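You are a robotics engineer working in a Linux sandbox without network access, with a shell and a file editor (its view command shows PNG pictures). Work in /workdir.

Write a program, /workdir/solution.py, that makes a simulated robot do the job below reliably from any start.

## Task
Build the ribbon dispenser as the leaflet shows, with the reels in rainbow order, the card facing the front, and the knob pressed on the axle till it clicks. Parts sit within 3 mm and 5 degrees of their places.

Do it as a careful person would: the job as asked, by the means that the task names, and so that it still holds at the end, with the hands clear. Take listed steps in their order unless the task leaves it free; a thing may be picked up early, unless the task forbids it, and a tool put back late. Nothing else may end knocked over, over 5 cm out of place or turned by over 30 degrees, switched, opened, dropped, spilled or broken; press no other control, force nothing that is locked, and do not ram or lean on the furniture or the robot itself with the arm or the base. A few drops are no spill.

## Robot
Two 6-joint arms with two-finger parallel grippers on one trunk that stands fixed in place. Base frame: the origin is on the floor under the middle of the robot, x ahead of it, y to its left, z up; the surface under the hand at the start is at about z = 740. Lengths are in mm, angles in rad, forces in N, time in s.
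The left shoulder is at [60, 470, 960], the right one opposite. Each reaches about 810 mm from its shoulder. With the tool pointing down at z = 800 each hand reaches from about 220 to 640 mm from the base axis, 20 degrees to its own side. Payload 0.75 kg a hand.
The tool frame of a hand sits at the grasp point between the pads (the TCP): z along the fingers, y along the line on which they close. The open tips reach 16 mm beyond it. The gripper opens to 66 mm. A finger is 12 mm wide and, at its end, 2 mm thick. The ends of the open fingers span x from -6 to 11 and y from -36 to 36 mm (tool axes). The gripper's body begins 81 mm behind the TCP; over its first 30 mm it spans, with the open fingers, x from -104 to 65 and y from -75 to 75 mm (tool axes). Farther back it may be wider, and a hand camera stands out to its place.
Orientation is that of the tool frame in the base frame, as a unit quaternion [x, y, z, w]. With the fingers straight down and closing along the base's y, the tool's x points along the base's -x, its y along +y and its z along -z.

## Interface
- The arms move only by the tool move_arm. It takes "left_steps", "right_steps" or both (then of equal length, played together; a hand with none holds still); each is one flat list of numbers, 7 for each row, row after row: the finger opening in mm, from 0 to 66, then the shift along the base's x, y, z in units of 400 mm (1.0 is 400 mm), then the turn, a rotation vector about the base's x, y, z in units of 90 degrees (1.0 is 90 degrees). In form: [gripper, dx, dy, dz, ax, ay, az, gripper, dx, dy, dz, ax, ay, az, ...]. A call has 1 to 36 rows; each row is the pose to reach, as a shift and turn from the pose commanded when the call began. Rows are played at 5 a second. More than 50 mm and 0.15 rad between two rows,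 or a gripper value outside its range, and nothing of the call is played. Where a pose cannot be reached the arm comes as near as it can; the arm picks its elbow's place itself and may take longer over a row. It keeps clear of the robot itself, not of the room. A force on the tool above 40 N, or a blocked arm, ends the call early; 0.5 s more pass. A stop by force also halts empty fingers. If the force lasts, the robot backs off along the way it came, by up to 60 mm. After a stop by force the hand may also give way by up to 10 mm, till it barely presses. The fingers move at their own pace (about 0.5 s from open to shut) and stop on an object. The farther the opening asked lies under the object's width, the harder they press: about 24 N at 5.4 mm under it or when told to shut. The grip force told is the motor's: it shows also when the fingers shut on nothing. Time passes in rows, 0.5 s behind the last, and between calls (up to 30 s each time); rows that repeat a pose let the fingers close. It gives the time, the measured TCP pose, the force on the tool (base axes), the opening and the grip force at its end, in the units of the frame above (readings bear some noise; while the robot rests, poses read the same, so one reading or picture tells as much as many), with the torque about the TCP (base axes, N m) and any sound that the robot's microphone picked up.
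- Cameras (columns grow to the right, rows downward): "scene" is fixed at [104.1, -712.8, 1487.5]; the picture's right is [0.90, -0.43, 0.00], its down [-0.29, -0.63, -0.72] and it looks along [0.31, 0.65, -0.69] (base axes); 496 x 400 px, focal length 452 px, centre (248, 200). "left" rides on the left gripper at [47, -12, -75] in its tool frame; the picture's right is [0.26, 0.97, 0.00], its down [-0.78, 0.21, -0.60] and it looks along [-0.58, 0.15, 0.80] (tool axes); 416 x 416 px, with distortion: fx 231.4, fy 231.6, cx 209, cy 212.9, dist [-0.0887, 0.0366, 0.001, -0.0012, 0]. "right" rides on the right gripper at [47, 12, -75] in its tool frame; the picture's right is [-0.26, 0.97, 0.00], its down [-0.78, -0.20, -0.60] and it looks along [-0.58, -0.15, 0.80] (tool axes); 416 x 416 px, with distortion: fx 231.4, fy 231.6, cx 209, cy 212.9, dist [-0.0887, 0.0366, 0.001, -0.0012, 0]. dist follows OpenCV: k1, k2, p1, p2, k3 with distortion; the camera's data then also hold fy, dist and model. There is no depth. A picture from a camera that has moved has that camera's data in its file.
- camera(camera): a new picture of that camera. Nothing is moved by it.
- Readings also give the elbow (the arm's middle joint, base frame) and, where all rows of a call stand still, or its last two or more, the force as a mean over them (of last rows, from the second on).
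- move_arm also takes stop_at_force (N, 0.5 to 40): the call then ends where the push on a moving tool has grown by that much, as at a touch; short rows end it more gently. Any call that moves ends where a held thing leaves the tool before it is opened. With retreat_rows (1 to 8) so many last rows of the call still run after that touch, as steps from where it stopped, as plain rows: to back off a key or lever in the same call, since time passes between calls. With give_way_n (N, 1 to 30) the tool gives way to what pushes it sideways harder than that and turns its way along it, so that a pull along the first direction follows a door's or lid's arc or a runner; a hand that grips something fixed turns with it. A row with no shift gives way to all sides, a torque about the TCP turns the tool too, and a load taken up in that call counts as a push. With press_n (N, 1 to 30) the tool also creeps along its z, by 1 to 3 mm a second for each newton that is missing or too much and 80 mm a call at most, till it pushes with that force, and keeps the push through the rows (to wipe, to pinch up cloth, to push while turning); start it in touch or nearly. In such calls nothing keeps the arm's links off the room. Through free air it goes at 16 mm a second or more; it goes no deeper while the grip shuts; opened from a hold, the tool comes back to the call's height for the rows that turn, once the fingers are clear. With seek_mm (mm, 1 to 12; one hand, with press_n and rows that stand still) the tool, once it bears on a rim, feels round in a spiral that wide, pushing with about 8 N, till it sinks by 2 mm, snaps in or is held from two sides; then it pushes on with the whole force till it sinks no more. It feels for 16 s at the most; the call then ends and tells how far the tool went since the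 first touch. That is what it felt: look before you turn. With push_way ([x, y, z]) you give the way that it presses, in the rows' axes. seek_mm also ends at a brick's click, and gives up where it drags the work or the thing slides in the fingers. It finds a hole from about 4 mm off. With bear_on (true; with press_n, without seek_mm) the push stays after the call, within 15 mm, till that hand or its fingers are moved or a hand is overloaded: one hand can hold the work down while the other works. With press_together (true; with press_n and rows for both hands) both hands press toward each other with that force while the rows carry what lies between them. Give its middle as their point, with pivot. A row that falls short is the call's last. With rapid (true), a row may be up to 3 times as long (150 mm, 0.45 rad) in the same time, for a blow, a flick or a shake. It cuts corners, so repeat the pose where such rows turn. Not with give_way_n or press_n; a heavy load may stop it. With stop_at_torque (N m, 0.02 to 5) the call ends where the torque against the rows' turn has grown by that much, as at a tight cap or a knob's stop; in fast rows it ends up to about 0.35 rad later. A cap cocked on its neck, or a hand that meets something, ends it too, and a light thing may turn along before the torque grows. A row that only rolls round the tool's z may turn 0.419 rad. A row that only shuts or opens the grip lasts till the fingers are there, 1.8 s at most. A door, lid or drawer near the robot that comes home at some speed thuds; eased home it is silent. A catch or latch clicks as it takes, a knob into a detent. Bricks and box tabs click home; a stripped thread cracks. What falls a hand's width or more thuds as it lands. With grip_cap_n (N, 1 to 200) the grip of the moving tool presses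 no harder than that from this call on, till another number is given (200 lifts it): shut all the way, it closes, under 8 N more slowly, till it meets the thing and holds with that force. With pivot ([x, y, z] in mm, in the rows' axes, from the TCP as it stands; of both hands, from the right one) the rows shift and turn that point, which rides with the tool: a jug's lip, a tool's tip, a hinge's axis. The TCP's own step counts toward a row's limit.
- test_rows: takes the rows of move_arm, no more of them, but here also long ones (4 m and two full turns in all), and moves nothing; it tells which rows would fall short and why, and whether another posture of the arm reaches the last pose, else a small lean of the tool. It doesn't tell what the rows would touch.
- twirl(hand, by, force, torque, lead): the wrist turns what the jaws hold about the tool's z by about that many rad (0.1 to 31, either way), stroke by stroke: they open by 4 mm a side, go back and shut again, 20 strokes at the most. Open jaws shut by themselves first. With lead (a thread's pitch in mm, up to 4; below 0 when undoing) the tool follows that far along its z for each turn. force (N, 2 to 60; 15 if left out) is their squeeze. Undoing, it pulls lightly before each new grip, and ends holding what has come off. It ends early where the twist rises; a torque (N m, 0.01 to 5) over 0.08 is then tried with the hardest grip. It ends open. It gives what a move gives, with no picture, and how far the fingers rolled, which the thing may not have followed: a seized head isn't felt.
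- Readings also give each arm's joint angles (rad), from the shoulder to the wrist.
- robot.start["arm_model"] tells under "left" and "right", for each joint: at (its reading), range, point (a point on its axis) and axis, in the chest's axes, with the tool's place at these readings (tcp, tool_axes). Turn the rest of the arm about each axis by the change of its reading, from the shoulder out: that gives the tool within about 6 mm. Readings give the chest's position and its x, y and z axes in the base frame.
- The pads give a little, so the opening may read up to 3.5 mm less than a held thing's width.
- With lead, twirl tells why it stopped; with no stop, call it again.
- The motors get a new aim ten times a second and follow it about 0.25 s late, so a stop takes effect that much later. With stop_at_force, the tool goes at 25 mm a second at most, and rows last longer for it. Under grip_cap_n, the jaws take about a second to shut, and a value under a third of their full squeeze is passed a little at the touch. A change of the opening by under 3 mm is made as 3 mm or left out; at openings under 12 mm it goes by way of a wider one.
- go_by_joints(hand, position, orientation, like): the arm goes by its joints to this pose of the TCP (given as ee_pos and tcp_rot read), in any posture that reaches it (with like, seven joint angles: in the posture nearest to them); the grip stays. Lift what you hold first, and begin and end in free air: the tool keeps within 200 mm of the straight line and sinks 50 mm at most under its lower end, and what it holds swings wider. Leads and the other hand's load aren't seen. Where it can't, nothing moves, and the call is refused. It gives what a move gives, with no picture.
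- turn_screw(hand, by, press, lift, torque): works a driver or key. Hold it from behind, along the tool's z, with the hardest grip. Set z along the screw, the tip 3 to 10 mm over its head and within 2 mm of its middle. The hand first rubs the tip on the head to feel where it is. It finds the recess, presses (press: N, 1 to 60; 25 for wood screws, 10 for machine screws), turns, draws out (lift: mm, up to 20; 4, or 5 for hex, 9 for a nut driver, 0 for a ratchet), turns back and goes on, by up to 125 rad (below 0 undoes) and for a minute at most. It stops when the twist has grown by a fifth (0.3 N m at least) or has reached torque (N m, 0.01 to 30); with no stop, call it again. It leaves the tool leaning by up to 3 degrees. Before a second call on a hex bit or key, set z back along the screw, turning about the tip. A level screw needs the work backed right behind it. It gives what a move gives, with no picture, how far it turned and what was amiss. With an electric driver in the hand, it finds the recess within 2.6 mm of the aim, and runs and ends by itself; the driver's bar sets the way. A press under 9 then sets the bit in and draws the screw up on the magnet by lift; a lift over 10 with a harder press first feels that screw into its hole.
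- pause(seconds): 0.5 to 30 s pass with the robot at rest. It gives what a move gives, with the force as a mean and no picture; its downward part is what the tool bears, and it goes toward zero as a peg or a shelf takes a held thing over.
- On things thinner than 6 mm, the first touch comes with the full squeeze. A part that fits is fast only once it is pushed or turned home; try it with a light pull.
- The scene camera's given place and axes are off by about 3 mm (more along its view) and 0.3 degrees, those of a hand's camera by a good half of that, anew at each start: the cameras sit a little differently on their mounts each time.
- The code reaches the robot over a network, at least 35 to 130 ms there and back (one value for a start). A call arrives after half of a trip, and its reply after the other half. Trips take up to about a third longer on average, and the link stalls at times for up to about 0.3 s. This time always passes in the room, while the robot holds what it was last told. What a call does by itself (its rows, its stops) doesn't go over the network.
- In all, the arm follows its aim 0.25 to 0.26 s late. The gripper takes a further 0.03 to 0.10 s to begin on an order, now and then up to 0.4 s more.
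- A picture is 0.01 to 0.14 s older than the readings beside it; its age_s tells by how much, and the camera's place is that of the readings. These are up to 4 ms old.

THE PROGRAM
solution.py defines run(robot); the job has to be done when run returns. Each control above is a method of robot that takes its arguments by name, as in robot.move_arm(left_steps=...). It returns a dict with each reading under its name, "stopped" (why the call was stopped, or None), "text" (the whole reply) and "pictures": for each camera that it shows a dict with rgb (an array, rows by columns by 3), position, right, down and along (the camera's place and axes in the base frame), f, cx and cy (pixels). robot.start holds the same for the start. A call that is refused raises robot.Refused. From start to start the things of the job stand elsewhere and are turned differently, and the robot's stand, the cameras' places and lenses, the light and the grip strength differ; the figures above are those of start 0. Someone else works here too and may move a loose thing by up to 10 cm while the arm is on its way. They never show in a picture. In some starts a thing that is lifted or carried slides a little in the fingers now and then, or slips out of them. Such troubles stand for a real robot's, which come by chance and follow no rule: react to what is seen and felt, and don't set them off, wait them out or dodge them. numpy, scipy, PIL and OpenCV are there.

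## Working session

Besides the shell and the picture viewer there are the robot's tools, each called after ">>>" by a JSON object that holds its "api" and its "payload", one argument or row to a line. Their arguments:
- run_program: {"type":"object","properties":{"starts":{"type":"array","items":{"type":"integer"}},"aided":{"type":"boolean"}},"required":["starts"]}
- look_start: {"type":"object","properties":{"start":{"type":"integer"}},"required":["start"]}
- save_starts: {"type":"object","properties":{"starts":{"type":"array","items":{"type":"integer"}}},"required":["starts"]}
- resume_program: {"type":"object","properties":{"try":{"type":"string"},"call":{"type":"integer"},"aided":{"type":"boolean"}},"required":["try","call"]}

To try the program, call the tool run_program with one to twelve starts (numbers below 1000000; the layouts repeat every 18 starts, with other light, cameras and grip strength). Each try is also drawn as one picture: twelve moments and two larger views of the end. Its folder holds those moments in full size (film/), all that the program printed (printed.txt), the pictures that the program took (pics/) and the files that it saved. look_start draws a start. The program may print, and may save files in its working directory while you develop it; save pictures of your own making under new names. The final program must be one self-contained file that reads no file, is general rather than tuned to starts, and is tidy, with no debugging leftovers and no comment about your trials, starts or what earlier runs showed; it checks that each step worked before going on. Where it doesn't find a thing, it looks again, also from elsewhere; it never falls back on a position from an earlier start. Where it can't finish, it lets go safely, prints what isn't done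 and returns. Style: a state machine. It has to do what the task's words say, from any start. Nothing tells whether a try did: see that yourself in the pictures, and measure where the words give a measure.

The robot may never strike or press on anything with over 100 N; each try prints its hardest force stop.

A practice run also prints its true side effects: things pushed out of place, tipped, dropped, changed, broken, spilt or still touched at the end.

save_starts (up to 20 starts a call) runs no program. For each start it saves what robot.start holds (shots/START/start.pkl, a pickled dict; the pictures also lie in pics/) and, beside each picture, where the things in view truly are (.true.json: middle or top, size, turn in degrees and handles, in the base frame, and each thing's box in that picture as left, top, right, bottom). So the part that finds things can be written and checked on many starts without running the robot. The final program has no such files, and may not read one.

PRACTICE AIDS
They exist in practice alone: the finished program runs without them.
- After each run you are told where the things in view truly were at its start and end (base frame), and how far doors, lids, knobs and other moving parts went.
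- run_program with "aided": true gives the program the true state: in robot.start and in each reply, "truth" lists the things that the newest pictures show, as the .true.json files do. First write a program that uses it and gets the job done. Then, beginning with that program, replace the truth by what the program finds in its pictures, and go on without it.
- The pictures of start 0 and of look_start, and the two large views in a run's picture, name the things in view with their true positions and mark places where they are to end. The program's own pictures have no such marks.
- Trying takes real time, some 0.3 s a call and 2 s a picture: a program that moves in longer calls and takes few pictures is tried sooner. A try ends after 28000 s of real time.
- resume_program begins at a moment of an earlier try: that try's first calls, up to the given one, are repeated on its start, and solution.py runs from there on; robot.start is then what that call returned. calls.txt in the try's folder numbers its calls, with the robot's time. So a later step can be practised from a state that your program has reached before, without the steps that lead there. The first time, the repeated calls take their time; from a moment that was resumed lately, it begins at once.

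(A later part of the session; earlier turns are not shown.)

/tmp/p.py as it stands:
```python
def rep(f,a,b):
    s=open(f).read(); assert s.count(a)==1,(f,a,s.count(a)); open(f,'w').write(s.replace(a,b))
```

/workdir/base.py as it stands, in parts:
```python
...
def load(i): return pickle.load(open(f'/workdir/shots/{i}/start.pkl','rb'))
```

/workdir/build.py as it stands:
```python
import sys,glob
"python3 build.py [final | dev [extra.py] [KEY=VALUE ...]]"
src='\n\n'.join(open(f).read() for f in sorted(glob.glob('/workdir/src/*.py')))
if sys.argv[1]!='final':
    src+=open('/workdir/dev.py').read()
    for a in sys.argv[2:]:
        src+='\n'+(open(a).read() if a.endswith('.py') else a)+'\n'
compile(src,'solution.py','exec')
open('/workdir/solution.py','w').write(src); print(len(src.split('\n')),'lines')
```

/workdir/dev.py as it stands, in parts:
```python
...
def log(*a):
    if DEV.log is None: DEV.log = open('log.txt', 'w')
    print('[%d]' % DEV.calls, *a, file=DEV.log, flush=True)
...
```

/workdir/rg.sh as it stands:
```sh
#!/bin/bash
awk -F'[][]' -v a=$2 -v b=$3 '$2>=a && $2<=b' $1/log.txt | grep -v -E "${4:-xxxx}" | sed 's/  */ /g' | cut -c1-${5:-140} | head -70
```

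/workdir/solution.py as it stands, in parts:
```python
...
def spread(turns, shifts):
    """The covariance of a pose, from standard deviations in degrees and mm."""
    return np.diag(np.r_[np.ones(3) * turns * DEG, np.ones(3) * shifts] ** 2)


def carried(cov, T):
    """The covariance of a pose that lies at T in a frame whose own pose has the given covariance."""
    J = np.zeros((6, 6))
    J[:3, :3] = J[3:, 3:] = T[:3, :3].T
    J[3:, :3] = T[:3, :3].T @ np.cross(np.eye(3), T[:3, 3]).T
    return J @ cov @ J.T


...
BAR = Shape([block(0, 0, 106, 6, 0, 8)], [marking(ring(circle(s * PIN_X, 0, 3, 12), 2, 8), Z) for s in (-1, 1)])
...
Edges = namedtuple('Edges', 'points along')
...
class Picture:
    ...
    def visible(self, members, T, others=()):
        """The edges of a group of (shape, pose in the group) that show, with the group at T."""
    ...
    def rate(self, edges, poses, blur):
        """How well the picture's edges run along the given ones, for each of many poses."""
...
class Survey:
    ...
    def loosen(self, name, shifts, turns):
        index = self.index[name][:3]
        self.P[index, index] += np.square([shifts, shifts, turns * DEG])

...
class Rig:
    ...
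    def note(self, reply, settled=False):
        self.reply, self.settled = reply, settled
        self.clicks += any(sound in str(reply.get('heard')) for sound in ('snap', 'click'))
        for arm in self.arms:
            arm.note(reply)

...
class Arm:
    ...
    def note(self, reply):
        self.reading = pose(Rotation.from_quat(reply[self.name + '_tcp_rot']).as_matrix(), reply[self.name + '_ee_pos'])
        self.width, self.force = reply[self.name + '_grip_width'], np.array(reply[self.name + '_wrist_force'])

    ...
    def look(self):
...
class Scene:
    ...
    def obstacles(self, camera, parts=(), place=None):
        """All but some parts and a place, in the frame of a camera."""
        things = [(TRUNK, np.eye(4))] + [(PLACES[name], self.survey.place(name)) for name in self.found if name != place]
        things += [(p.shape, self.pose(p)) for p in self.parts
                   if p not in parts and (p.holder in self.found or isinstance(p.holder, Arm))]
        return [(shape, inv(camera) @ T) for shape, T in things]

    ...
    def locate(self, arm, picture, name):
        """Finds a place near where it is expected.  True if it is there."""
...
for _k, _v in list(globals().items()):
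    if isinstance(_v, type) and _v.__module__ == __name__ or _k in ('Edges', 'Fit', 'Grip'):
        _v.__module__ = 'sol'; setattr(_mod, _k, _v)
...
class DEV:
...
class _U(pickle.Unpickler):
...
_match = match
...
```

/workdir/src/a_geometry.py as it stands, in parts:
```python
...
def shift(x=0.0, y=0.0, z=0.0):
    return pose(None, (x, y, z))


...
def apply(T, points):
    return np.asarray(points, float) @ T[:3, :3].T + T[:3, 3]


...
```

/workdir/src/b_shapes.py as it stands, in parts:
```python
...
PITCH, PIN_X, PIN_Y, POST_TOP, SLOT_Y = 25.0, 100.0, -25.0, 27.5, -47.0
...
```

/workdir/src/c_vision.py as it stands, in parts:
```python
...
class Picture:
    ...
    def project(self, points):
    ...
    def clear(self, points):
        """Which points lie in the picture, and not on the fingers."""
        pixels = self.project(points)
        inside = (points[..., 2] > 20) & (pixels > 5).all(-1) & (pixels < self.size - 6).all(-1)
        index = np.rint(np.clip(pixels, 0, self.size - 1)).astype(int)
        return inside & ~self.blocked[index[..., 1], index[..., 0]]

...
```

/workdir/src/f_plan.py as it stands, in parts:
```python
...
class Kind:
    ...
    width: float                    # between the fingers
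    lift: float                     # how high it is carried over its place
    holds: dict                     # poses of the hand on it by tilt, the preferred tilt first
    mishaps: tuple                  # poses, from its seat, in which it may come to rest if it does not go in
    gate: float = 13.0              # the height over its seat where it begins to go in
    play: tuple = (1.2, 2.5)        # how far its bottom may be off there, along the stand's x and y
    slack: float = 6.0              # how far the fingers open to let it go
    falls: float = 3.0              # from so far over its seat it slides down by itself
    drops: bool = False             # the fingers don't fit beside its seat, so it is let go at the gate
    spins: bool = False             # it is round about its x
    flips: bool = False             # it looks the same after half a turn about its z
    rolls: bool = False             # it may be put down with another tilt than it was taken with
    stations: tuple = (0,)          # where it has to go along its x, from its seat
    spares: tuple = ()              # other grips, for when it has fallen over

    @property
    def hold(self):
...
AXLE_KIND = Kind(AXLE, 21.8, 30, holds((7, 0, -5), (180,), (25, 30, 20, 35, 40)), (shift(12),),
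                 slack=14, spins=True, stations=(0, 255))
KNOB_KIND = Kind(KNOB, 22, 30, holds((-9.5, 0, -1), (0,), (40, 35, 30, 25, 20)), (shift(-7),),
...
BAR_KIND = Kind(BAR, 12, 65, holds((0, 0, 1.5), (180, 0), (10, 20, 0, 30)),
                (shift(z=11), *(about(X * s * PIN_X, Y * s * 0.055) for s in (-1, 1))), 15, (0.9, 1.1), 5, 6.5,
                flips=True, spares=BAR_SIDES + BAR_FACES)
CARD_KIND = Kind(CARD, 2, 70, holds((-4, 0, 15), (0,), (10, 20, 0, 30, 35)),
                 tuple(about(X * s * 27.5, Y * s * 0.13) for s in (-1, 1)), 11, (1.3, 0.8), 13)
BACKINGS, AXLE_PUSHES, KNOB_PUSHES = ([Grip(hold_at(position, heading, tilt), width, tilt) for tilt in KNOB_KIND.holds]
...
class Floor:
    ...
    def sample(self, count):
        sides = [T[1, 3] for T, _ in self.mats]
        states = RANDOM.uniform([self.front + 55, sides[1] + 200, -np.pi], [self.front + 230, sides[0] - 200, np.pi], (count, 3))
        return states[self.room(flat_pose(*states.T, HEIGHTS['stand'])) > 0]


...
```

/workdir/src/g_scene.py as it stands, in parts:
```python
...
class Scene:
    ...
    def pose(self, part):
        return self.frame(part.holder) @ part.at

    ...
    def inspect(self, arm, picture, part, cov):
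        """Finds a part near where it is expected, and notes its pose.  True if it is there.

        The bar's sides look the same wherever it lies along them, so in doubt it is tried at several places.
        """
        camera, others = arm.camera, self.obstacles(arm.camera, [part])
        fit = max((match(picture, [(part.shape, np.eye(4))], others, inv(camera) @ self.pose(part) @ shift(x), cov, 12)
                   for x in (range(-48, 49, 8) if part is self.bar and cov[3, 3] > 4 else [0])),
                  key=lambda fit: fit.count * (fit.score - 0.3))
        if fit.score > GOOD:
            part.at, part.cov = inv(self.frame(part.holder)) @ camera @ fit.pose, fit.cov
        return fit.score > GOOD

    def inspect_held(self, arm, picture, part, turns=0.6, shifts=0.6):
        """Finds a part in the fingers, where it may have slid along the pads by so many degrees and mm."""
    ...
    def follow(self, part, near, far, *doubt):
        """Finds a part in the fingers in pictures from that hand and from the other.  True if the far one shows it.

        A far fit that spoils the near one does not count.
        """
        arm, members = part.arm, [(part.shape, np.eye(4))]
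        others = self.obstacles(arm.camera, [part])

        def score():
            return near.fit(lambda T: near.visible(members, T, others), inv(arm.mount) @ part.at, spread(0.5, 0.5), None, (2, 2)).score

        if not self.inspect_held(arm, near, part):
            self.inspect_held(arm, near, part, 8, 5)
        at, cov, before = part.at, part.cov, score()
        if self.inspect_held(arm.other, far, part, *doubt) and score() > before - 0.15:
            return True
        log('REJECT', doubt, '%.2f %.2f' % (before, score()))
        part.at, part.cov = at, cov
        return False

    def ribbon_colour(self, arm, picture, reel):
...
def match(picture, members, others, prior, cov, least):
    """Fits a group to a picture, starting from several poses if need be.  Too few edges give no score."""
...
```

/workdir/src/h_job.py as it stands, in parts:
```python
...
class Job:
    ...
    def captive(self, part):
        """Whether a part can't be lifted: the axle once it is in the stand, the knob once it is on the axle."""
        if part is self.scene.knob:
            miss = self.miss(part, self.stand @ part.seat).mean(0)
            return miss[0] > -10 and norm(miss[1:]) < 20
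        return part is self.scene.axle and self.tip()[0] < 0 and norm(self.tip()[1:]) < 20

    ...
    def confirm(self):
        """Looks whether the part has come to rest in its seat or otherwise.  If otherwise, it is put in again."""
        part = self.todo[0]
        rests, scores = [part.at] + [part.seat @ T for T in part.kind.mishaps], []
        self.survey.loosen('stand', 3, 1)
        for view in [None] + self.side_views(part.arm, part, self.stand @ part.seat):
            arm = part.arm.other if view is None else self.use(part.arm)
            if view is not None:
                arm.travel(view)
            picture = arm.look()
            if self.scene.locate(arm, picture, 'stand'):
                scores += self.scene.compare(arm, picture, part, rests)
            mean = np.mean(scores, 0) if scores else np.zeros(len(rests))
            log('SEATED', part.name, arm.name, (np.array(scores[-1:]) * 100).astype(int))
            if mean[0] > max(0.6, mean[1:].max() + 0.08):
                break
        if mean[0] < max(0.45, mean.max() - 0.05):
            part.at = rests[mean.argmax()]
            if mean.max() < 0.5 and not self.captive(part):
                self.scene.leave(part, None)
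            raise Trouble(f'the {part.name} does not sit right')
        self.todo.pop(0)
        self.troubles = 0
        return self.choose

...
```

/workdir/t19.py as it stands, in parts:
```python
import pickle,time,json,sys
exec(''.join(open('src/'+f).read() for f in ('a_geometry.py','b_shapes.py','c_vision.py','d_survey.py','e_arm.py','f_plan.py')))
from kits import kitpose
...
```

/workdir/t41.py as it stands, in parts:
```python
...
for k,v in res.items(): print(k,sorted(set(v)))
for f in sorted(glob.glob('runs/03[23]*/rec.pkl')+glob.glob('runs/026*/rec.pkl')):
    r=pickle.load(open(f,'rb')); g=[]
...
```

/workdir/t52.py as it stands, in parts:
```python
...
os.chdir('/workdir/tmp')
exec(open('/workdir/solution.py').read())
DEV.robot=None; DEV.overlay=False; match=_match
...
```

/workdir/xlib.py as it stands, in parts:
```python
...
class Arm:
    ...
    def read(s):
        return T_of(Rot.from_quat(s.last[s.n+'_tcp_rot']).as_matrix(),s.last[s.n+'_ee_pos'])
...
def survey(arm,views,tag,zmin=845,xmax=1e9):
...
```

View /workdir/tmp/m.png

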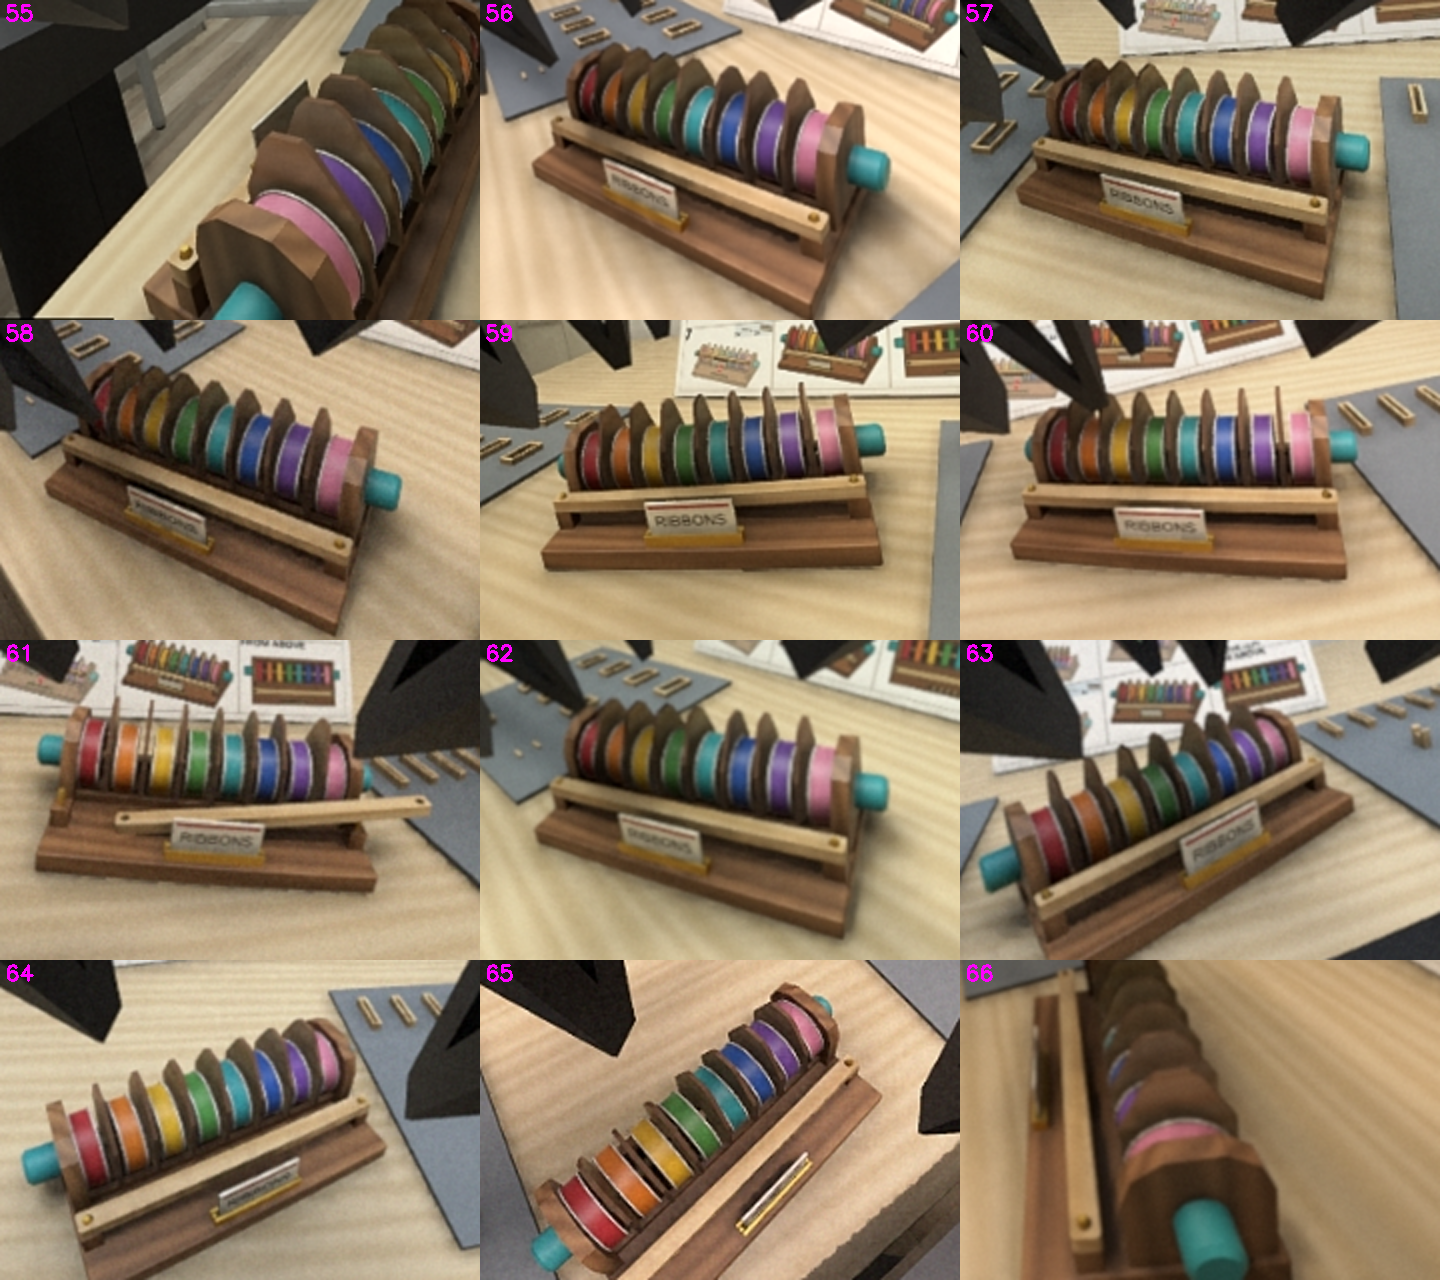

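```bash
cd /workdir && a=$(grep "take guide bar" runs/050_start61/log.txt | head -1 | tr -d '[' | cut -d']' -f1); ./rg.sh runs/050_start61 $a $((a+75)) "glide|STAND|MAT" 110 | head -62
```

```text
[1213] SEATED knob left [[76 39]]
[1213] ===== choose guide bar t=1438 real 1010
[1213] ===== take guide bar t=1438 real 1010
[1214] travel left [260. 400. 990.] margin 86 err [-2.6 0.5 -8.8] r[ 0.5 1.6 -0.1]
[1216] travel right [ 294.7 -381.1 822.6] margin 34 err [-0.6 0.4 -0.1] r[0.2 0.1 0.3]
[1218] fit BAR score 0.99 n 157 moved [-0.2 0.2 1. ] r[ 0.5 0.1 -0. ] sd [1.3 0.2 1.2] r[1.1 0.9 0.1] 0.03s
[1221] fit BAR score 0.97 n 139 moved [-0.3 0.1 0.5] r[-0.1 0.2 -0. ] sd [1.3 0.2 1.1] r[1.1 0.8 0.1] 0.02s
[1229] grip right 0 -> 10.8 33.5 hand moved [ 0.8 -0.2 0.2] r[-0.1 -0.3 -0.1]
[1234] fit BAR score 0.65 n 101 moved [ 0. 0.1 -0. ] r[-0. -0.1 -0.1] sd [1.1 0.1 0.5] r[0.3 0.4 0.1] 0.16s
[1234] ===== choose guide bar t=1465 real 1023
[1234] ===== put guide bar t=1465 real 1023
[1235] travel right [390.8 -59.4 834.7] margin 85 err [-4.4 -5.5 -6.7] r[-1.1 1. -0.2]
[1238] travel left [268.3 49.5 914.7] margin 11 err [ 0.1 5.5 -4.6] r[0.9 0.2 0.5]
[1240] fit BAR score 0.86 n 101 moved [-0.3 -0. 0.5] r[ 0.1 -0. -0.1] sd [1.2 0.1 0.4] r[0.3 0.3 0.1] 0.07s
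[1240] fit BAR score 0.74 n 209 moved [ 0.4 0. -1.3] r[-0.1 0.2 0. ] sd [2.1 0.6 0.3] r[0.7 0.3 0.6] 0.46s
[1240] fit BAR score 0.75 n 217 moved [ 3.4 0. -1.4] r[-0.1 0.3 0. ] sd [1.4 0.6 0.3] r[0.7 0.3 0.6] 0.38s
[1240] fit BAR score 0.77 n 221 moved [ 3. -0. -1.4] r[-0.1 0.3 0.1] sd [2.8 0.6 0.3] r[0.7 0.3 0.6] 0.65s
[1240] fit BAR score 0.80 n 224 moved [-0.5 0. -1.4] r[-0.1 0.3 -0. ] sd [1.5 0.6 0.3] r[0.7 0.3 0.6] 0.80s
[1240] fit BAR score 0.80 n 230 moved [ 1.6 0. -1.5] r[-0.1 0.3 0. ] sd [1.3 0.6 0.3] r[0.6 0.3 0.6] 0.03s
[1240] fit BAR score 0.81 n 236 moved [ 0.5 0. -1.5] r[-0.1 0.3 0. ] sd [1.3 0.6 0.3] r[0.6 0.3 0.6] 0.03s
[1240] fit BAR score 0.87 n 245 moved [ 1.3 0. -1.5] r[-0.1 0.2 0. ] sd [0.6 0.6 0.3] r[0.6 0.3 0.6] 0.06s
[1240] fit BAR score 0.84 n 249 moved [-0.6 0. -1.5] r[-0.1 0.3 -0. ] sd [0.7 0.6 0.3] r[0.6 0.3 0.6] 0.03s
[1240] fit BAR score 0.80 n 259 moved [ 2.3 0. -1.6] r[-0.1 0.2 -0. ] sd [1.4 0.6 0.3] r[0.6 0.3 0.6] 0.03s
[1240] fit BAR score 0.80 n 268 moved [ 3.4 0. -1.6] r[-0.1 0.2 -0. ] sd [1.3 0.6 0.3] r[0.6 0.3 0.6] 0.19s
[1240] fit BAR score 0.80 n 275 moved [ 6.5 0. -1.7] r[-0.1 0.2 -0. ] sd [1.4 0.6 0.3] r[0.6 0.3 0.6] 0.28s
[1240] fit BAR score 0.80 n 278 moved [ 3.7 0. -1.7] r[-0.1 0.2 -0. ] sd [1.4 0.6 0.3] r[0.6 0.3 0.6] 0.17s
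[1240] fit BAR score 0.79 n 280 moved [ 0.9 0. -1.7] r[-0.1 0.2 -0. ] sd [2.4 0.6 0.3] r[0.6 0.3 0.6] 0.18s
[1242] fit BAR score 0.74 n 116 moved [-0.2 -0.7 -0.2] r[ 0.1 0.9 -0.4] sd [0.7 0.1 0.4] r[0.3 0.3 0.1] 0.34s
[1242] fit BAR score 0.78 n 278 moved [-0. -0.1 0.1] r[-0.1 -0.5 -0.2] sd [0.8 0.7 0.3] r[0.6 0.3 0.6] 0.38s
[1248] fit BAR score 0.74 n 115 moved [-0. -0.1 0.2] r[ 0. 0.3 -0.1] sd [0.7 0.1 0.4] r[0.3 0.3 0.1] 0.27s
[1248] fit BAR score 0.68 n 255 moved [-0.1 -0.1 0.3] r[-0.2 -0.4 -0.1] sd [0.5 0.7 0.4] r[0.6 0.3 0.5] 0.16s
[1255] fit BAR score 0.71 n 117 moved [-0.2 -0.2 -1.4] r[ 0. 1.4 -0.2] sd [0.7 0.1 0.4] r[0.3 0.2 0.1] 0.10s
[1255] fit BAR score 0.70 n 255 moved [ 0.3 -0.6 1.1] r[-0.1 -1. -0.5] sd [0.7 0.7 0.4] r[0.6 0.3 0.5] 0.38s
[1258] GATE guide bar [-0.5 -0.3 14.8]
[1263] DOWN guide bar [-1.9 -0. 3. ]
[1263] ===== let_go guide bar t=1500 real 1055
[1264] grip right 15.8 -> 15.8 0.0 hand moved [-1.5 -3.5 -9. ] r[-0.8 0.5 0. ]
[1267] ===== confirm guide bar t=1507 real 1058
[1269] SEATED guide bar left [[52 41 48 45]]
[1270] travel left [260. 400. 990.] margin 86 err [ 1. -0.6 -3.5] r[0.3 0.7 0.2]
[1272] travel right [ 484.9 -196.9 912.7] margin 39 err [-2.6 -0.9 -7.9] r[-0.8 1. 0.1]
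[1274] SEATED guide bar right [[52 41 48 45]]
[1275] travel right [224.9 -74.1 912.7] margin 34 err [ -0. -2.8 -14.2] r[-2.2 0.3 -0.4]
[1277] SEATED guide bar right [[43 27 30 32]]
[1278] travel right [227. -30.8 912.7] margin 34 err [-0.3 -2.8 -5. ] r[-0.9 0.1 0.3]
[1280] SEATED guide bar right [[46 29 31 31]]
[1280] ===== choose card t=1529 real 1070
[1280] ===== take card t=1529 real 1070
[1281] travel right [ 260. -400. 990.] margin 86 err [ 1.2 0.7 -4. ] r[-0.6 0.6 -0.1]
[1283] travel left [296.4 307.7 831.1] margin 30 err [-0.3 -0.4 1.4] r[ 0. -0. 0.]
[1285] fit CARD score 0.98 n 84 moved [0.5 0.4 0.1] r[0.5 0.1 0. ] sd [1. 0.5 1.3] r[1. 1.3 0.3] 0.02s
[1288] fit CARD score 0.89 n 74 moved [ 0.3 -0.2 -0. ] r[-0.3 -0.2 -0.1] sd [1. 0.5 1.1] r[1. 1.1 0.3] 0.02s
```

```bash
cd /workdir && cat > t60.py <<'E'
import glob,re,numpy as np,collections
R=collections.defaultdict(list)
for d in sorted(glob.glob('runs/0[345]*_start*')):
    if d[5:8] not in ('035','037','044','050'): continue
    cur=None
    for l in open(d+'/log.txt'):
        if '=====' in l or 'TROUBLE' in l:
            if cur and cur[1]:
                R[cur[0]].append((d[5:],cur[2],np.array(cur[1]),'TROUBLE' in l))
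            cur=None
            if '===== confirm' in l:
                n=l.split('confirm ')[1].split(' t=')[0]
                k='end reel' if n in('red reel','pink reel') else 'reel' if 'reel' in n else 'divider' if 'divider' in n else n
                cur=[k,[],l.split(']')[0][1:]]
        elif 'SEATED' in l and cur and '[[' in l:
            s=[int(x) for x in re.findall(r'\d+',l.split('[[')[1])]
            if not cur[1] or s!=cur[1][-1]: cur[1].append(s)
for k,v in R.items():
    ok=[x for x in v if not x[3]]
    m=np.array([x[2][:,0].mean() for x in ok])
    print(k,len(v),'mean pct',np.percentile(m,[0,2,10,50]).round())
    for x in v:
        mean=x[2].mean(0)
        if x[3] or mean[0]<62 or mean[0]<mean[1:].max()+8: print('   ',x[0],x[1],'TROUBLE' if x[3] else '',' '.join(str(r) for r in x[2]))
E
python3 t60.py | cut -c1-150 | head -70
```

```text
end reel 88 mean pct [63. 65. 80. 94.]
    037_start34 506 TROUBLE [62 88] [50 92] [37 89] [35 86]
    044_start47 575 TROUBLE [35 73] [60 89] [58 91]
reel 258 mean pct [60. 70. 80. 92.]
    037_start41 262  [60 44]
divider 294 mean pct [60. 61. 65. 73.]
    037_start33 926  [60 35 36 34]
    044_start44 678  [60 27 32 17]
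    044_start48 952  [60 34 15 24]
    044_start50 815  [61 20 24 10]
    044_start50 871  [61 44 33 36]
    044_start52 618  [60 35 16 41]
    050_start63 638  [60 20 22  6]
axle 42 mean pct [48. 53. 62. 78.]
    037_start41 1105  [43 13] [38 55] [51 12] [60 64]
    044_start53 1145  [60  0]
    050_start62 1113  [43 53] [35  0] [86 26]
knob 39 mean pct [65. 68. 72. 80.]
guide bar 39 mean pct [47. 60. 76. 98.]
    044_start51 1386 TROUBLE [44 35 38 32] [53 55 46 43] [23 42 29 23] [25 39 36 34]
    050_start61 1267  [52 41 48 45] [43 27 30 32] [46 29 31 31]
card 37 mean pct [62. 73. 82. 89.]
    035_start26 1321  [76 79 75] [88 86 78] [93 74 66] [93 80 65]
    035_start28 1288  [84 71 80] [82 82 79] [66 75 53] [98 78 75]
    037_start32 1324  [75 77 72] [81 85 76] [91 78 74] [69 63 60]
    044_start43 1296  [77 75 84] [93 89 84] [94 82 74]
    044_start44 1344  [79 73 71] [80 83 74] [89 81 76] [99 80 81]
    044_start52 1265  [84 72 85] [85 80 69]
    050_start65 1319  [70 58 70] [64 75 57] [98 96 92]
```

```bash
cd /workdir/src && python3 - <<'E'
exec(open('/tmp/p.py').read())
rep('g_scene.py', '''        fit = max((match(picture, [(part.shape, np.eye(4))], others, inv(camera) @ self.pose(part) @ shift(x), cov, 12)
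                   for x in (range(-48, 49, 8) if part is self.bar and cov[3, 3] > 4 else [0])),
                  key=lambda fit: fit.count * (fit.score - 0.3))
''', '''        fits = {x: match(picture, [(part.shape, np.eye(4))], others, inv(camera) @ self.pose(part) @ shift(x), cov, 12)
                for x in (range(-48, 49, 8) if part is self.bar and cov[3, 3] > 4 else [0])}
        fit = fits[max(fits, key=lambda x: fits[x].score + 0.1 * (x == 0))]
''')
rep('h_job.py', """        rests, scores = [part.at] + [part.seat @ T for T in part.kind.mishaps], []
""", """        rests = [part.at] + [part.seat @ T for T in part.kind.mishaps]
        scores, mean, shows = [], np.zeros(len(rests)), np.zeros(len(rests), bool)
""")
rep('h_job.py', """            mean = np.mean(scores, 0) if scores else np.zeros(len(rests))
""", """            if scores:
                mean, shows = np.mean(scores, 0), np.max(scores, 0) > part.kind.least
""")
rep('h_job.py', """            if mean[0] > max(0.6, mean[1:].max() + 0.08):
                break
        if mean[0] < max(0.45, mean.max() - 0.05):
            part.at = rests[mean.argmax()]
            if mean.max() < 0.5 and not self.captive(part):
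""", """            if shows[0] and mean[0] > max(0.6, mean[1:].max() + 0.08):
                break
        if not shows[0] or mean[0] < mean.max() - 0.05:
            part.at = rests[mean.argmax()]
            if not shows.any() and not self.captive(part):
""")
rep('f_plan.py', """    drops: bool = False """, """    least: float = 0.55             # the share of its edges that must show for it to count as seated
    drops: bool = False """)
rep('f_plan.py', "slack=14, spins=True, stations=(0, 255))", "slack=14, least=0.45, spins=True, stations=(0, 255))")
rep('f_plan.py', """15, (0.9, 1.1), 5, 6.5,
                flips=True,""", """15, (0.9, 1.1), 5,
                falls=6.5, least=0.8, flips=True,""")
rep('f_plan.py', "11, (1.3, 0.8), 13)", "11, (1.3, 0.8), 13, least=0.72)")
E
cd /workdir; cat > t61.py <<'E'
import glob,re,collections,sys
C=collections.Counter(); n=0
for d in sorted(glob.glob('runs/%s_start*'%sys.argv[1])):
    L=open(d+'/log.txt').read().split('\n')
    for i,l in enumerate(L):
        if 'REJECT' in l:
            a,b=map(float,l.split()[-2:]); kind=L[i-1].split()[2] if ' fit ' in L[i-1] else '?'
            C[kind,'wide' if '(8' in l else 'narrow','veto' if b<a-0.1 else 'unseen']+=1
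            if b<a-0.1 and '(8' in l and n<14: n+=1; print(d[-7:],re.sub(' +',' ',L[i-1])[:80],a,b)
for k in sorted(C): print(k,C[k])
E
python3 t61.py 050
```

```text
start55 [1037] fit AXLE score 0.72 n 75 moved [-1.9 0. 3.6] r[-0. -1.2 -0.3] sd [1.7 0.6 0.94 0.73
start55 [1040] fit AXLE score 0.67 n 29 moved [-3.6 0.1 -0. ] r[-0. -0.2 -0.2] sd [2.1 0 0.94 0.7
start55 [1176] fit KNOB score 0.82 n 46 moved [1.2 0.1 2.1] r[-0. 1.1 0. ] sd [0.6 0.6 0 0.98 0.25
start55 [1179] fit KNOB score 0.77 n 36 moved [1.1 0. 1.7] r[-0. 1.7 0. ] sd [0.3 0.6 0. 0.98 0.1
start55 [1182] fit KNOB score 0.92 n 46 moved [1.6 0.1 1.2] r[-0. 1.2 0. ] sd [1. 0.6 0. 0.98 0.2
start56 [1007] fit AXLE score 0.79 n 40 moved [-3.6 0.1 -0.4] r[ 0. -0.2 -0.3] sd [3.1 0 0.9 0.69
start56 [1143] fit KNOB score 0.70 n 45 moved [0.2 0.1 1.3] r[-0. 0.8 0.1] sd [0.7 0.6 0 0.96 0.68
start57 [1041] fit AXLE score 0.86 n 101 moved [-4.6 0.1 0.4] r[-0. 0.4 -0.1] sd [1.5 0. 0.94 0.73
start57 [1044] fit AXLE score 0.67 n 25 moved [-3.8 0.1 0.2] r[-0. -0.4 -0.3] sd [2.1 0. 0.94 0.71
start58 [1071] fit AXLE score 0.72 n 52 moved [-0.9 0.4 1. ] r[-0. -0. -0.2] sd [4.7 0.5 0.9 0.71
start58 [1206] fit KNOB score 0.88 n 42 moved [1.6 0. 0.8] r[-0. 1.6 0. ] sd [0.7 0.6 0. 0.92 0.17
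start58 [1209] fit KNOB score 0.72 n 32 moved [1. 0. 0.9] r[ 0. 1.5 -0. ] sd [0.3 0.6 0. 0.92 0.44
start58 [1212] fit KNOB score 0.76 n 32 moved [0.7 0. 1. ] r[-0. 1.7 0. ] sd [0.4 0.6 0. 0.92 0.4
start60 [1018] fit AXLE score 0.81 n 26 moved [-2.4 0.1 -0.2] r[ 0. -0.7 -0.2] sd [2.4 0 0.91 0.72
('AXLE', 'narrow', 'unseen') 32
('AXLE', 'wide', 'unseen') 4
('AXLE', 'wide', 'veto') 17
('CARD', 'wide', 'veto') 3
('KNOB', 'narrow', 'unseen') 25
('KNOB', 'wide', 'unseen') 2
('KNOB', 'wide', 'veto') 16
('REEL', 'wide', 'veto') 3
```

```bash
cd /workdir/src && python3 - <<'E'
exec(open('/tmp/p.py').read())
rep('g_scene.py', """        if self.inspect_held(arm.other, far, part, *doubt) and score() > before - 0.15:
            return True
        log('REJECT', doubt, '%.2f %.2f' % (before, score()))
        part.at, part.cov = at, cov
        return False
""", """        seen = self.inspect_held(arm.other, far, part, *doubt)
        if score() < before - 0.15:
            log('REJECT', doubt, '%.2f %.2f' % (before, score()))
            part.at, part.cov = at, cov
        return seen
""")
rep('g_scene.py', "A far fit that spoils the near one does not count.", "A far fit that spoils the near one is undone.")
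E
cd /workdir; python3 build.py dev "STOP=lambda j,s: len(j.todo)<2 or j.troubles>4" "RESUME=['/workdir/runs/050_start61/ck/1234.pkl','/workdir/runs/044_start51/ck/1352.pkl']"
```

```text
2188 lines
```

>>> {"api": "resume_program", "payload": {
  "try": "050_start61",
  "call": 1234
}}

```text
start 61: the program ran to its end; ended at 1510 s after 37 calls; force stops 0; side effects: none; picture: runs/051_start61/film.png
truly, at the start (base frame, mm): ribbon stand middle [412.0, -81.0, 776.0], turned 105.0 degrees; ribbon reel middle [475.0, 257.0, 772.0], turned 175.0 degrees; ribbon reel middle [375.0, 205.0, 772.0], turned 175.0 degrees; ribbon reel middle [465.0, 138.0, 772.0], turned 175.0 degrees; ribbon reel middle [385.0, 325.0, 772.0], turned 175.0 degrees; ribbon reel middle [370.0, 146.0, 772.0], turned 175.0 degrees; ribbon reel middle [470.0, 197.0, 772.0], turned 175.0 degrees; ribbon reel middle [380.0, 265.0, 772.0], turned 175.0 degrees; plywood divider middle [466.0, -253.0, 782.0], turned 4.0 degrees; plywood divider middle [468.0, -291.0, 782.0], turned 4.0 degrees; plywood divider middle [471.0, -329.0, 782.0], turned 4.0 degrees; plywood divider middle [473.0, -367.0, 782.0], turned 4.0 degrees; plywood divider middle [475.0, -405.0, 782.0], turned 4.0 degrees; plywood divider middle [478.0, -443.0, 782.0], turned 4.0 degrees; plywood divider middle [480.0, -480.0, 782.0], turned 4.0 degrees; axle rod middle [383.0, -373.0, 763.0], turned -176.0 degrees
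truly, at the end (base frame, mm): ribbon stand middle [419.0, -65.0, 776.0], turned -103.0 degrees; ribbon reel middle [461.0, 16.0, 781.0], turned -13.0 degrees; ribbon reel middle [454.0, -8.0, 781.0], turned -13.0 degrees; ribbon reel middle [448.0, -33.0, 781.0], turned -12.0 degrees; ribbon reel middle [444.0, -58.0, 781.0], turned 167.0 degrees; ribbon reel middle [438.0, -82.0, 781.0], turned 167.0 degrees; ribbon reel middle [430.0, -106.0, 781.0], turned 166.0 degrees; ribbon reel middle [426.0, -130.0, 781.0], turned -13.0 degrees; ribbon reel middle [418.0, -155.0, 780.0], turned -14.0 degrees; plywood divider middle [457.0, 3.0, 790.0], turned 167.0 degrees; plywood divider middle [451.0, -21.0, 790.0], turned 167.0 degrees; plywood divider middle [445.0, -46.0, 790.0], turned 166.0 degrees; plywood divider middle [440.0, -72.0, 791.0], turned 167.0 degrees; plywood divider middle [433.0, -96.0, 791.0], turned 167.0 degrees; plywood divider middle [428.0, -119.0, 790.0], turned 167.0 degrees; plywood divider middle [422.0, -143.0, 790.0], turned 167.0 degrees
calls 1271 sim 1510 s, real 36 s
```

>>> {"api": "resume_program", "payload": {
  "try": "044_start51",
  "call": 1352
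}}

```text
start 51: the program ran to its end; ended at 1901 s after 161 calls; force stops 0; side effects: none; picture: runs/052_start51/film.png
truly, at the start (base frame, mm): ribbon stand middle [512.0, -53.0, 776.0], turned -11.0 degrees; ribbon reel middle [628.0, 270.0, 772.0], turned -178.0 degrees; ribbon reel middle [535.0, 207.0, 772.0], turned -178.0 degrees; ribbon reel middle [632.0, 150.0, 772.0], turned -178.0 degrees; ribbon reel middle [532.0, 327.0, 772.0], turned -178.0 degrees; ribbon reel middle [537.0, 147.0, 772.0], turned -178.0 degrees; ribbon reel middle [630.0, 210.0, 772.0], turned -178.0 degrees; ribbon reel middle [533.0, 267.0, 772.0], turned -178.0 degrees; ribbon reel middle [627.0, 330.0, 772.0], turned -178.0 degrees; plywood divider middle [640.0, -202.0, 782.0], turned -7.0 degrees; plywood divider middle [636.0, -239.0, 782.0], turned -7.0 degrees; plywood divider middle [632.0, -277.0, 782.0], turned -7.0 degrees; plywood divider middle [627.0, -315.0, 782.0], turned -7.0 degrees; plywood divider middle [623.0, -353.0, 782.0], turned -7.0 degrees; plywood divider middle [619.0, -390.0, 782.0], turned -7.0 degrees; plywood divider middle [614.0, -428.0, 782.0], turned -7.0 degrees
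truly, at the end (base frame, mm): ribbon stand middle [471.0, 48.0, 776.0], turned -97.0 degrees; ribbon reel middle [502.0, 131.0, 780.0], turned 173.0 degrees; ribbon reel middle [500.0, 106.0, 781.0], turned 173.0 degrees; ribbon reel middle [496.0, 82.0, 781.0], turned 173.0 degrees; ribbon reel middle [493.0, 57.0, 781.0], turned 173.0 degrees; ribbon reel middle [490.0, 32.0, 781.0], turned 173.0 degrees; ribbon reel middle [486.0, 7.0, 781.0], turned 173.0 degrees; ribbon reel middle [485.0, -18.0, 781.0], turned 173.0 degrees; ribbon reel middle [481.0, -43.0, 780.0], turned 173.0 degrees; plywood divider middle [501.0, 122.0, 791.0], turned -7.0 degrees; plywood divider middle [498.0, 94.0, 790.0], turned -7.0 degrees; plywood divider middle [495.0, 70.0, 790.0], turned -7.0 degrees; plywood divider middle [491.0, 45.0, 790.0], turned -7.0 degrees; plywood divider middle [489.0, 20.0, 790.0], turned -7.0 degrees; plywood divider middle [486.0, -5.0, 790.0], turned -7.0 degrees; plywood divider middle [483.0, -30.0, 790.0], turned -7.0 degrees
Trouble: the guide bar does not sit right.
Trouble: no hand gets at the guide bar.
Trouble: no hand gets at the guide bar.
Trouble: no hand gets at the guide bar.
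Trouble: no hand gets at the guide bar.
calls 1513 sim 1901 s, real 201 s
```

```bash
cd /workdir; for d in runs/051_start61 runs/052_start51; do grep "fit BAR" $d/log.txt | head -15 | awk '{printf "%s ", $5}'; echo; grep -E "SEATED|DOWN|TROUBLE" $d/log.txt | cut -c1-80; done
```

```text
0.85 0.73 0.73 0.77 0.82 0.80 0.87 0.86 0.84 0.85 0.84 0.81 0.80 0.78 0.88 
[1265] DOWN guide bar [-0.9 -0.   0.6]
[1271] SEATED guide bar left [[98 78 53 49]]
0.87 0.67 0.73 0.72 0.72 0.71 0.73 0.65 0.63 0.60 0.61 0.62 0.60 0.58 0.87 
[1384] DOWN guide bar [-3.3 -1.4  3.9]
[1390] SEATED guide bar left [[43 32 41 39]]
[1395] SEATED guide bar right [[55 53 49 46]]
[1398] SEATED guide bar right [[26 43 30 20]]
[1401] SEATED guide bar right [[27 39 36 35]]
[1401] TROUBLE the guide bar does not sit right
[1429] TROUBLE no hand gets at the guide bar
[1457] TROUBLE no hand gets at the guide bar
[1485] TROUBLE no hand gets at the guide bar
[1513] TROUBLE no hand gets at the guide bar
```

```bash
cd /workdir && head -12 t52.py; cat > t62.py <<'E'
import sys,glob,os,pickle,numpy as np
from PIL import Image
os.chdir('/workdir/tmp')
G={'__name__':'solution'}; exec(open('/workdir/solution.py').read(),G); globals().update({k:v for k,v in G.items() if not k.startswith('__')})
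DEV.overlay=False
class Fake:
    def camera(s,camera): return s.reply
DEV.robot=fake=Fake()
for d in sorted(glob.glob('/workdir/runs/0*_start*')):
    if os.path.basename(d)[:3] not in ('037','044','050'): continue
    L=[l for l in open(d+'/log.txt') if '===== put guide bar' in l]
    if not L: continue
    c=int(L[0].split(']')[0][1:]); job=_U(open(d+'/ck/%d.pkl'%c,'rb')).load(); rec=pickle.load(open(d+'/rec.pkl','rb'))
    pics=sorted([p for p in glob.glob(d+'/pics/*.png') if not os.path.basename(p).startswith('000')],key=lambda p:int(os.path.basename(p).split('_')[0]))
    cams=[r[0] for r in rec if r[1]=='camera']; assert len(cams)==len(pics),(len(cams),len(pics))
    bar=job.scene.bar; arm=bar.arm.other
    for n,name,k,q in rec:
        if n<=c: continue
        if name!='camera': job.rig.note(q,True)
        elif k['camera']==arm.name: break
    q['pictures'][arm.name]['rgb']=np.array(Image.open(pics[cams.index(n)]).convert('RGB')); fake.reply=q
    pic=arm.look(); job.survey.loosen('stand',2,1); job.scene.locate(arm,pic,'stand')
    cov=bar.cov+carried(spread([.6,8,.6],[5,.6,5]),bar.at); others=job.scene.obstacles(arm.camera,[bar]); M=[(BAR,np.eye(4))]
    fit=_match(pic,M,others,inv(arm.camera)@job.scene.pose(bar),cov,12)
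    xs=np.arange(-50,51,1.); out=[]
    e=pic.visible(M,fit.pose); cross=np.abs(e.along[:,0])<0.8; e=Edges(e.points[cross],e.along[cross])
    for blur in (0.7,):
        m=pic.rate(e,np.array([fit.pose@shift(x) for x in xs]),blur); k=m.argmax(); far=np.abs(xs-xs[k])>4
        out.append('best %3d %.2f second %.2f zero %.2f'%(xs[k],m[k],m[far].max(),m[np.abs(xs)<2].max()))
    print(d[-11:],'%.2f'%fit.score,len(e.points),*out)
E
python3 t62.py 2>&1 | tail -36
```

```text
import os,sys,glob
os.chdir('/workdir/tmp')
exec(open('/workdir/solution.py').read())
DEV.robot=None; DEV.overlay=False; match=_match
for f in sorted(glob.glob('/workdir/runs/037*/hunt_*.pkl')):
    sc,part,shots,spot=_U(open(f,'rb')).load(); t=time.time()
    ok=_hunt(sc,part,shots,spot); print(f[14:],part.name,ok,apply(part.at,part.shape.middle),'axis',np.round(part.at[:3,0],2),'%.0fs'%(time.time()-t))
037_start31 0.89 34 best  19 0.34 second 0.30 zero 0.26
037_start32 0.83 36 best -13 0.24 second 0.23 zero 0.18
037_start33 0.86 34 best  -9 0.42 second 0.37 zero 0.29
037_start35 0.87 30 best  -7 0.28 second 0.16 zero 0.16
037_start37 0.87 36 best   1 0.14 second 0.10 zero 0.14
037_start38 0.91 46 best   0 0.24 second 0.20 zero 0.24
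037_start39 0.88 36 best   1 0.21 second 0.11 zero 0.21
037_start40 0.86 28 best -13 0.30 second 0.28 zero 0.26
037_start41 0.81 28 best -13 0.47 second 0.40 zero 0.29
037_start42 0.86 46 best   2 0.36 second 0.05 zero 0.32
044_start43 0.89 36 best   0 0.29 second -0.00 zero 0.29
044_start44 0.88 46 best   0 0.21 second 0.16 zero 0.21
044_start45 0.88 32 best   0 0.31 second 0.23 zero 0.31
044_start46 0.86 28 best -13 0.49 second 0.27 zero 0.26
044_start47 0.91 46 best   1 0.41 second 0.09 zero 0.41
044_start49 0.90 46 best   0 0.27 second 0.06 zero 0.27
044_start50 0.88 31 best -16 0.25 second 0.22 zero 0.22
044_start51 0.63 29 best -26 0.18 second 0.16 zero -0.14
044_start52 0.77 28 best -12 0.40 second 0.26 zero 0.19
044_start53 0.78 28 best  -9 0.48 second 0.41 zero 0.20
044_start54 0.86 36 best -14 0.35 second 0.26 zero 0.26
050_start55 0.80 36 best  48 0.11 second 0.10 zero 0.06
050_start56 0.87 28 best -13 0.29 second 0.28 zero 0.28
050_start57 0.84 24 best  -1 0.06 second -0.02 zero 0.06
050_start58 0.87 28 best   0 0.32 second 0.26 zero 0.32
050_start59 0.86 31 best -15 0.36 second 0.34 zero 0.31
050_start60 0.84 36 best   0 0.25 second 0.04 zero 0.25
050_start61 0.86 45 best   5 0.20 second 0.20 zero 0.20
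050_start62 0.90 46 best   0 0.23 second 0.07 zero 0.23
050_start63 0.86 46 best   0 0.33 second 0.23 zero 0.33
050_start64 0.80 28 best -19 0.36 second 0.28 zero 0.08
050_start65 0.94 46 best  -1 0.37 second 0.06 zero 0.37
050_start66 0.84 35 best -31 0.40 second 0.36 zero 0.25
```

```bash
cd /workdir && python3 - <<'E'
s=open('t62.py').read()
a=s.index("    e=pic.visible"); b=s.index("    print(d[-11:]")
s=s[:a]+'''    spots=np.array([[s*PIN_X+x,y,8] for s in (-1,1) for x,y in ((0,0),(-s*7,0),(s*4.5,0),(-s*3,3.8),(-s*3,-3.8))])
    P=apply(fit.pose,(spots+xs[:,None,None]*X).reshape(-1,3))
    light=pic.sample(pic.project(P)[None])[0].sum(1).reshape(len(xs),2,5); ok=pic.clear(P).reshape(len(xs),2,5).all(2)
    dark=(1-light[...,0]/light[...,1:].min(2)); m=(np.maximum(dark,0)*ok).sum(1); k=m.argmax(); far=np.abs(xs-xs[k])>4
    out.append('best %3d %.2f second %.2f zero %.2f %s %s'%(xs[k],m[k],m[far].max(),m[np.abs(xs)<3].max(),(dark[k]*100).astype(int),ok[k]*1))
    print(d[-11:],'%.2f'%fit.score,*out)
'''
open('t62.py','w').write(s)
E
python3 t62.py 2>&1 | tail -36
```

```text
037_start31 0.89 best   0 0.74 second 0.44 zero 0.74 [26 74] [0 1]
037_start32 0.83 best   0 0.52 second 0.40 zero 0.52 [ 51 -12] [1 0]
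037_start33 0.86 best   0 0.72 second 0.41 zero 0.72 [71 45] [1 0]
037_start35 0.87 best   1 0.52 second 0.18 zero 0.52 [ 51 -11] [1 0]
037_start37 0.87 best   0 1.38 second 0.32 zero 1.38 [66 71] [1 1]
037_start38 0.91 best   0 1.04 second 0.27 zero 1.04 [82 21] [1 1]
037_start39 0.88 best   0 1.06 second 0.21 zero 1.06 [41 64] [1 1]
037_start40 0.86 best   0 0.63 second 0.39 zero 0.63 [  62 -179] [1 0]
037_start41 0.81 best   0 0.52 second 0.24 zero 0.52 [  52 -162] [1 0]
037_start42 0.86 best   0 0.91 second 0.04 zero 0.91 [28 62] [1 1]
044_start43 0.89 best   0 0.71 second 0.14 zero 0.71 [31 40] [1 1]
044_start44 0.88 best   0 1.07 second 0.45 zero 1.07 [84 22] [1 1]
044_start45 0.88 best   0 0.67 second 0.18 zero 0.67 [67 35] [1 0]
044_start46 0.86 best   1 0.70 second 0.28 zero 0.70 [69 -8] [1 0]
044_start47 0.91 best   0 1.05 second 0.12 zero 1.05 [22 82] [1 1]
044_start49 0.90 best   0 1.14 second 0.13 zero 1.14 [21 92] [1 1]
044_start50 0.88 best   0 0.62 second 0.37 zero 0.62 [ 61 -10] [1 0]
044_start51 0.63 best -25 0.47 second 0.03 zero 0.00 [34 12] [1 1]
044_start52 0.77 best   0 0.43 second 0.23 zero 0.43 [42  1] [1 0]
044_start53 0.78 best   0 0.39 second 0.05 zero 0.39 [39 -5] [1 0]
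044_start54 0.86 best   0 0.80 second 0.31 zero 0.80 [79 27] [1 0]
050_start55 0.80 best   0 0.64 second 0.21 zero 0.64 [42 21] [1 1]
050_start56 0.87 best   1 0.82 second 0.40 zero 0.82 [  82 -222] [1 0]
050_start57 0.84 best   1 0.38 second 0.14 zero 0.38 [38 -8] [1 0]
050_start58 0.87 best   0 0.70 second 0.41 zero 0.70 [69 28] [1 0]
050_start59 0.86 best   0 0.67 second 0.24 zero 0.67 [ 66 -30] [1 0]
050_start60 0.84 best   0 0.56 second 0.01 zero 0.56 [ 7 48] [1 1]
050_start61 0.86 best  -1 0.61 second 0.21 zero 0.61 [ 9 51] [1 1]
050_start62 0.90 best  -1 1.23 second 0.04 zero 1.23 [89 33] [1 1]
050_start63 0.86 best   0 0.86 second 0.02 zero 0.86 [74 11] [1 1]
050_start64 0.80 best  -1 0.59 second 0.35 zero 0.59 [ 58 -21] [1 0]
050_start65 0.94 best  -7 75.04 second 54.07 zero 1.65 [7503  -21] [1 1]
050_start66 0.84 best   1 0.86 second 0.53 zero 0.86 [85 36] [1 0]
```

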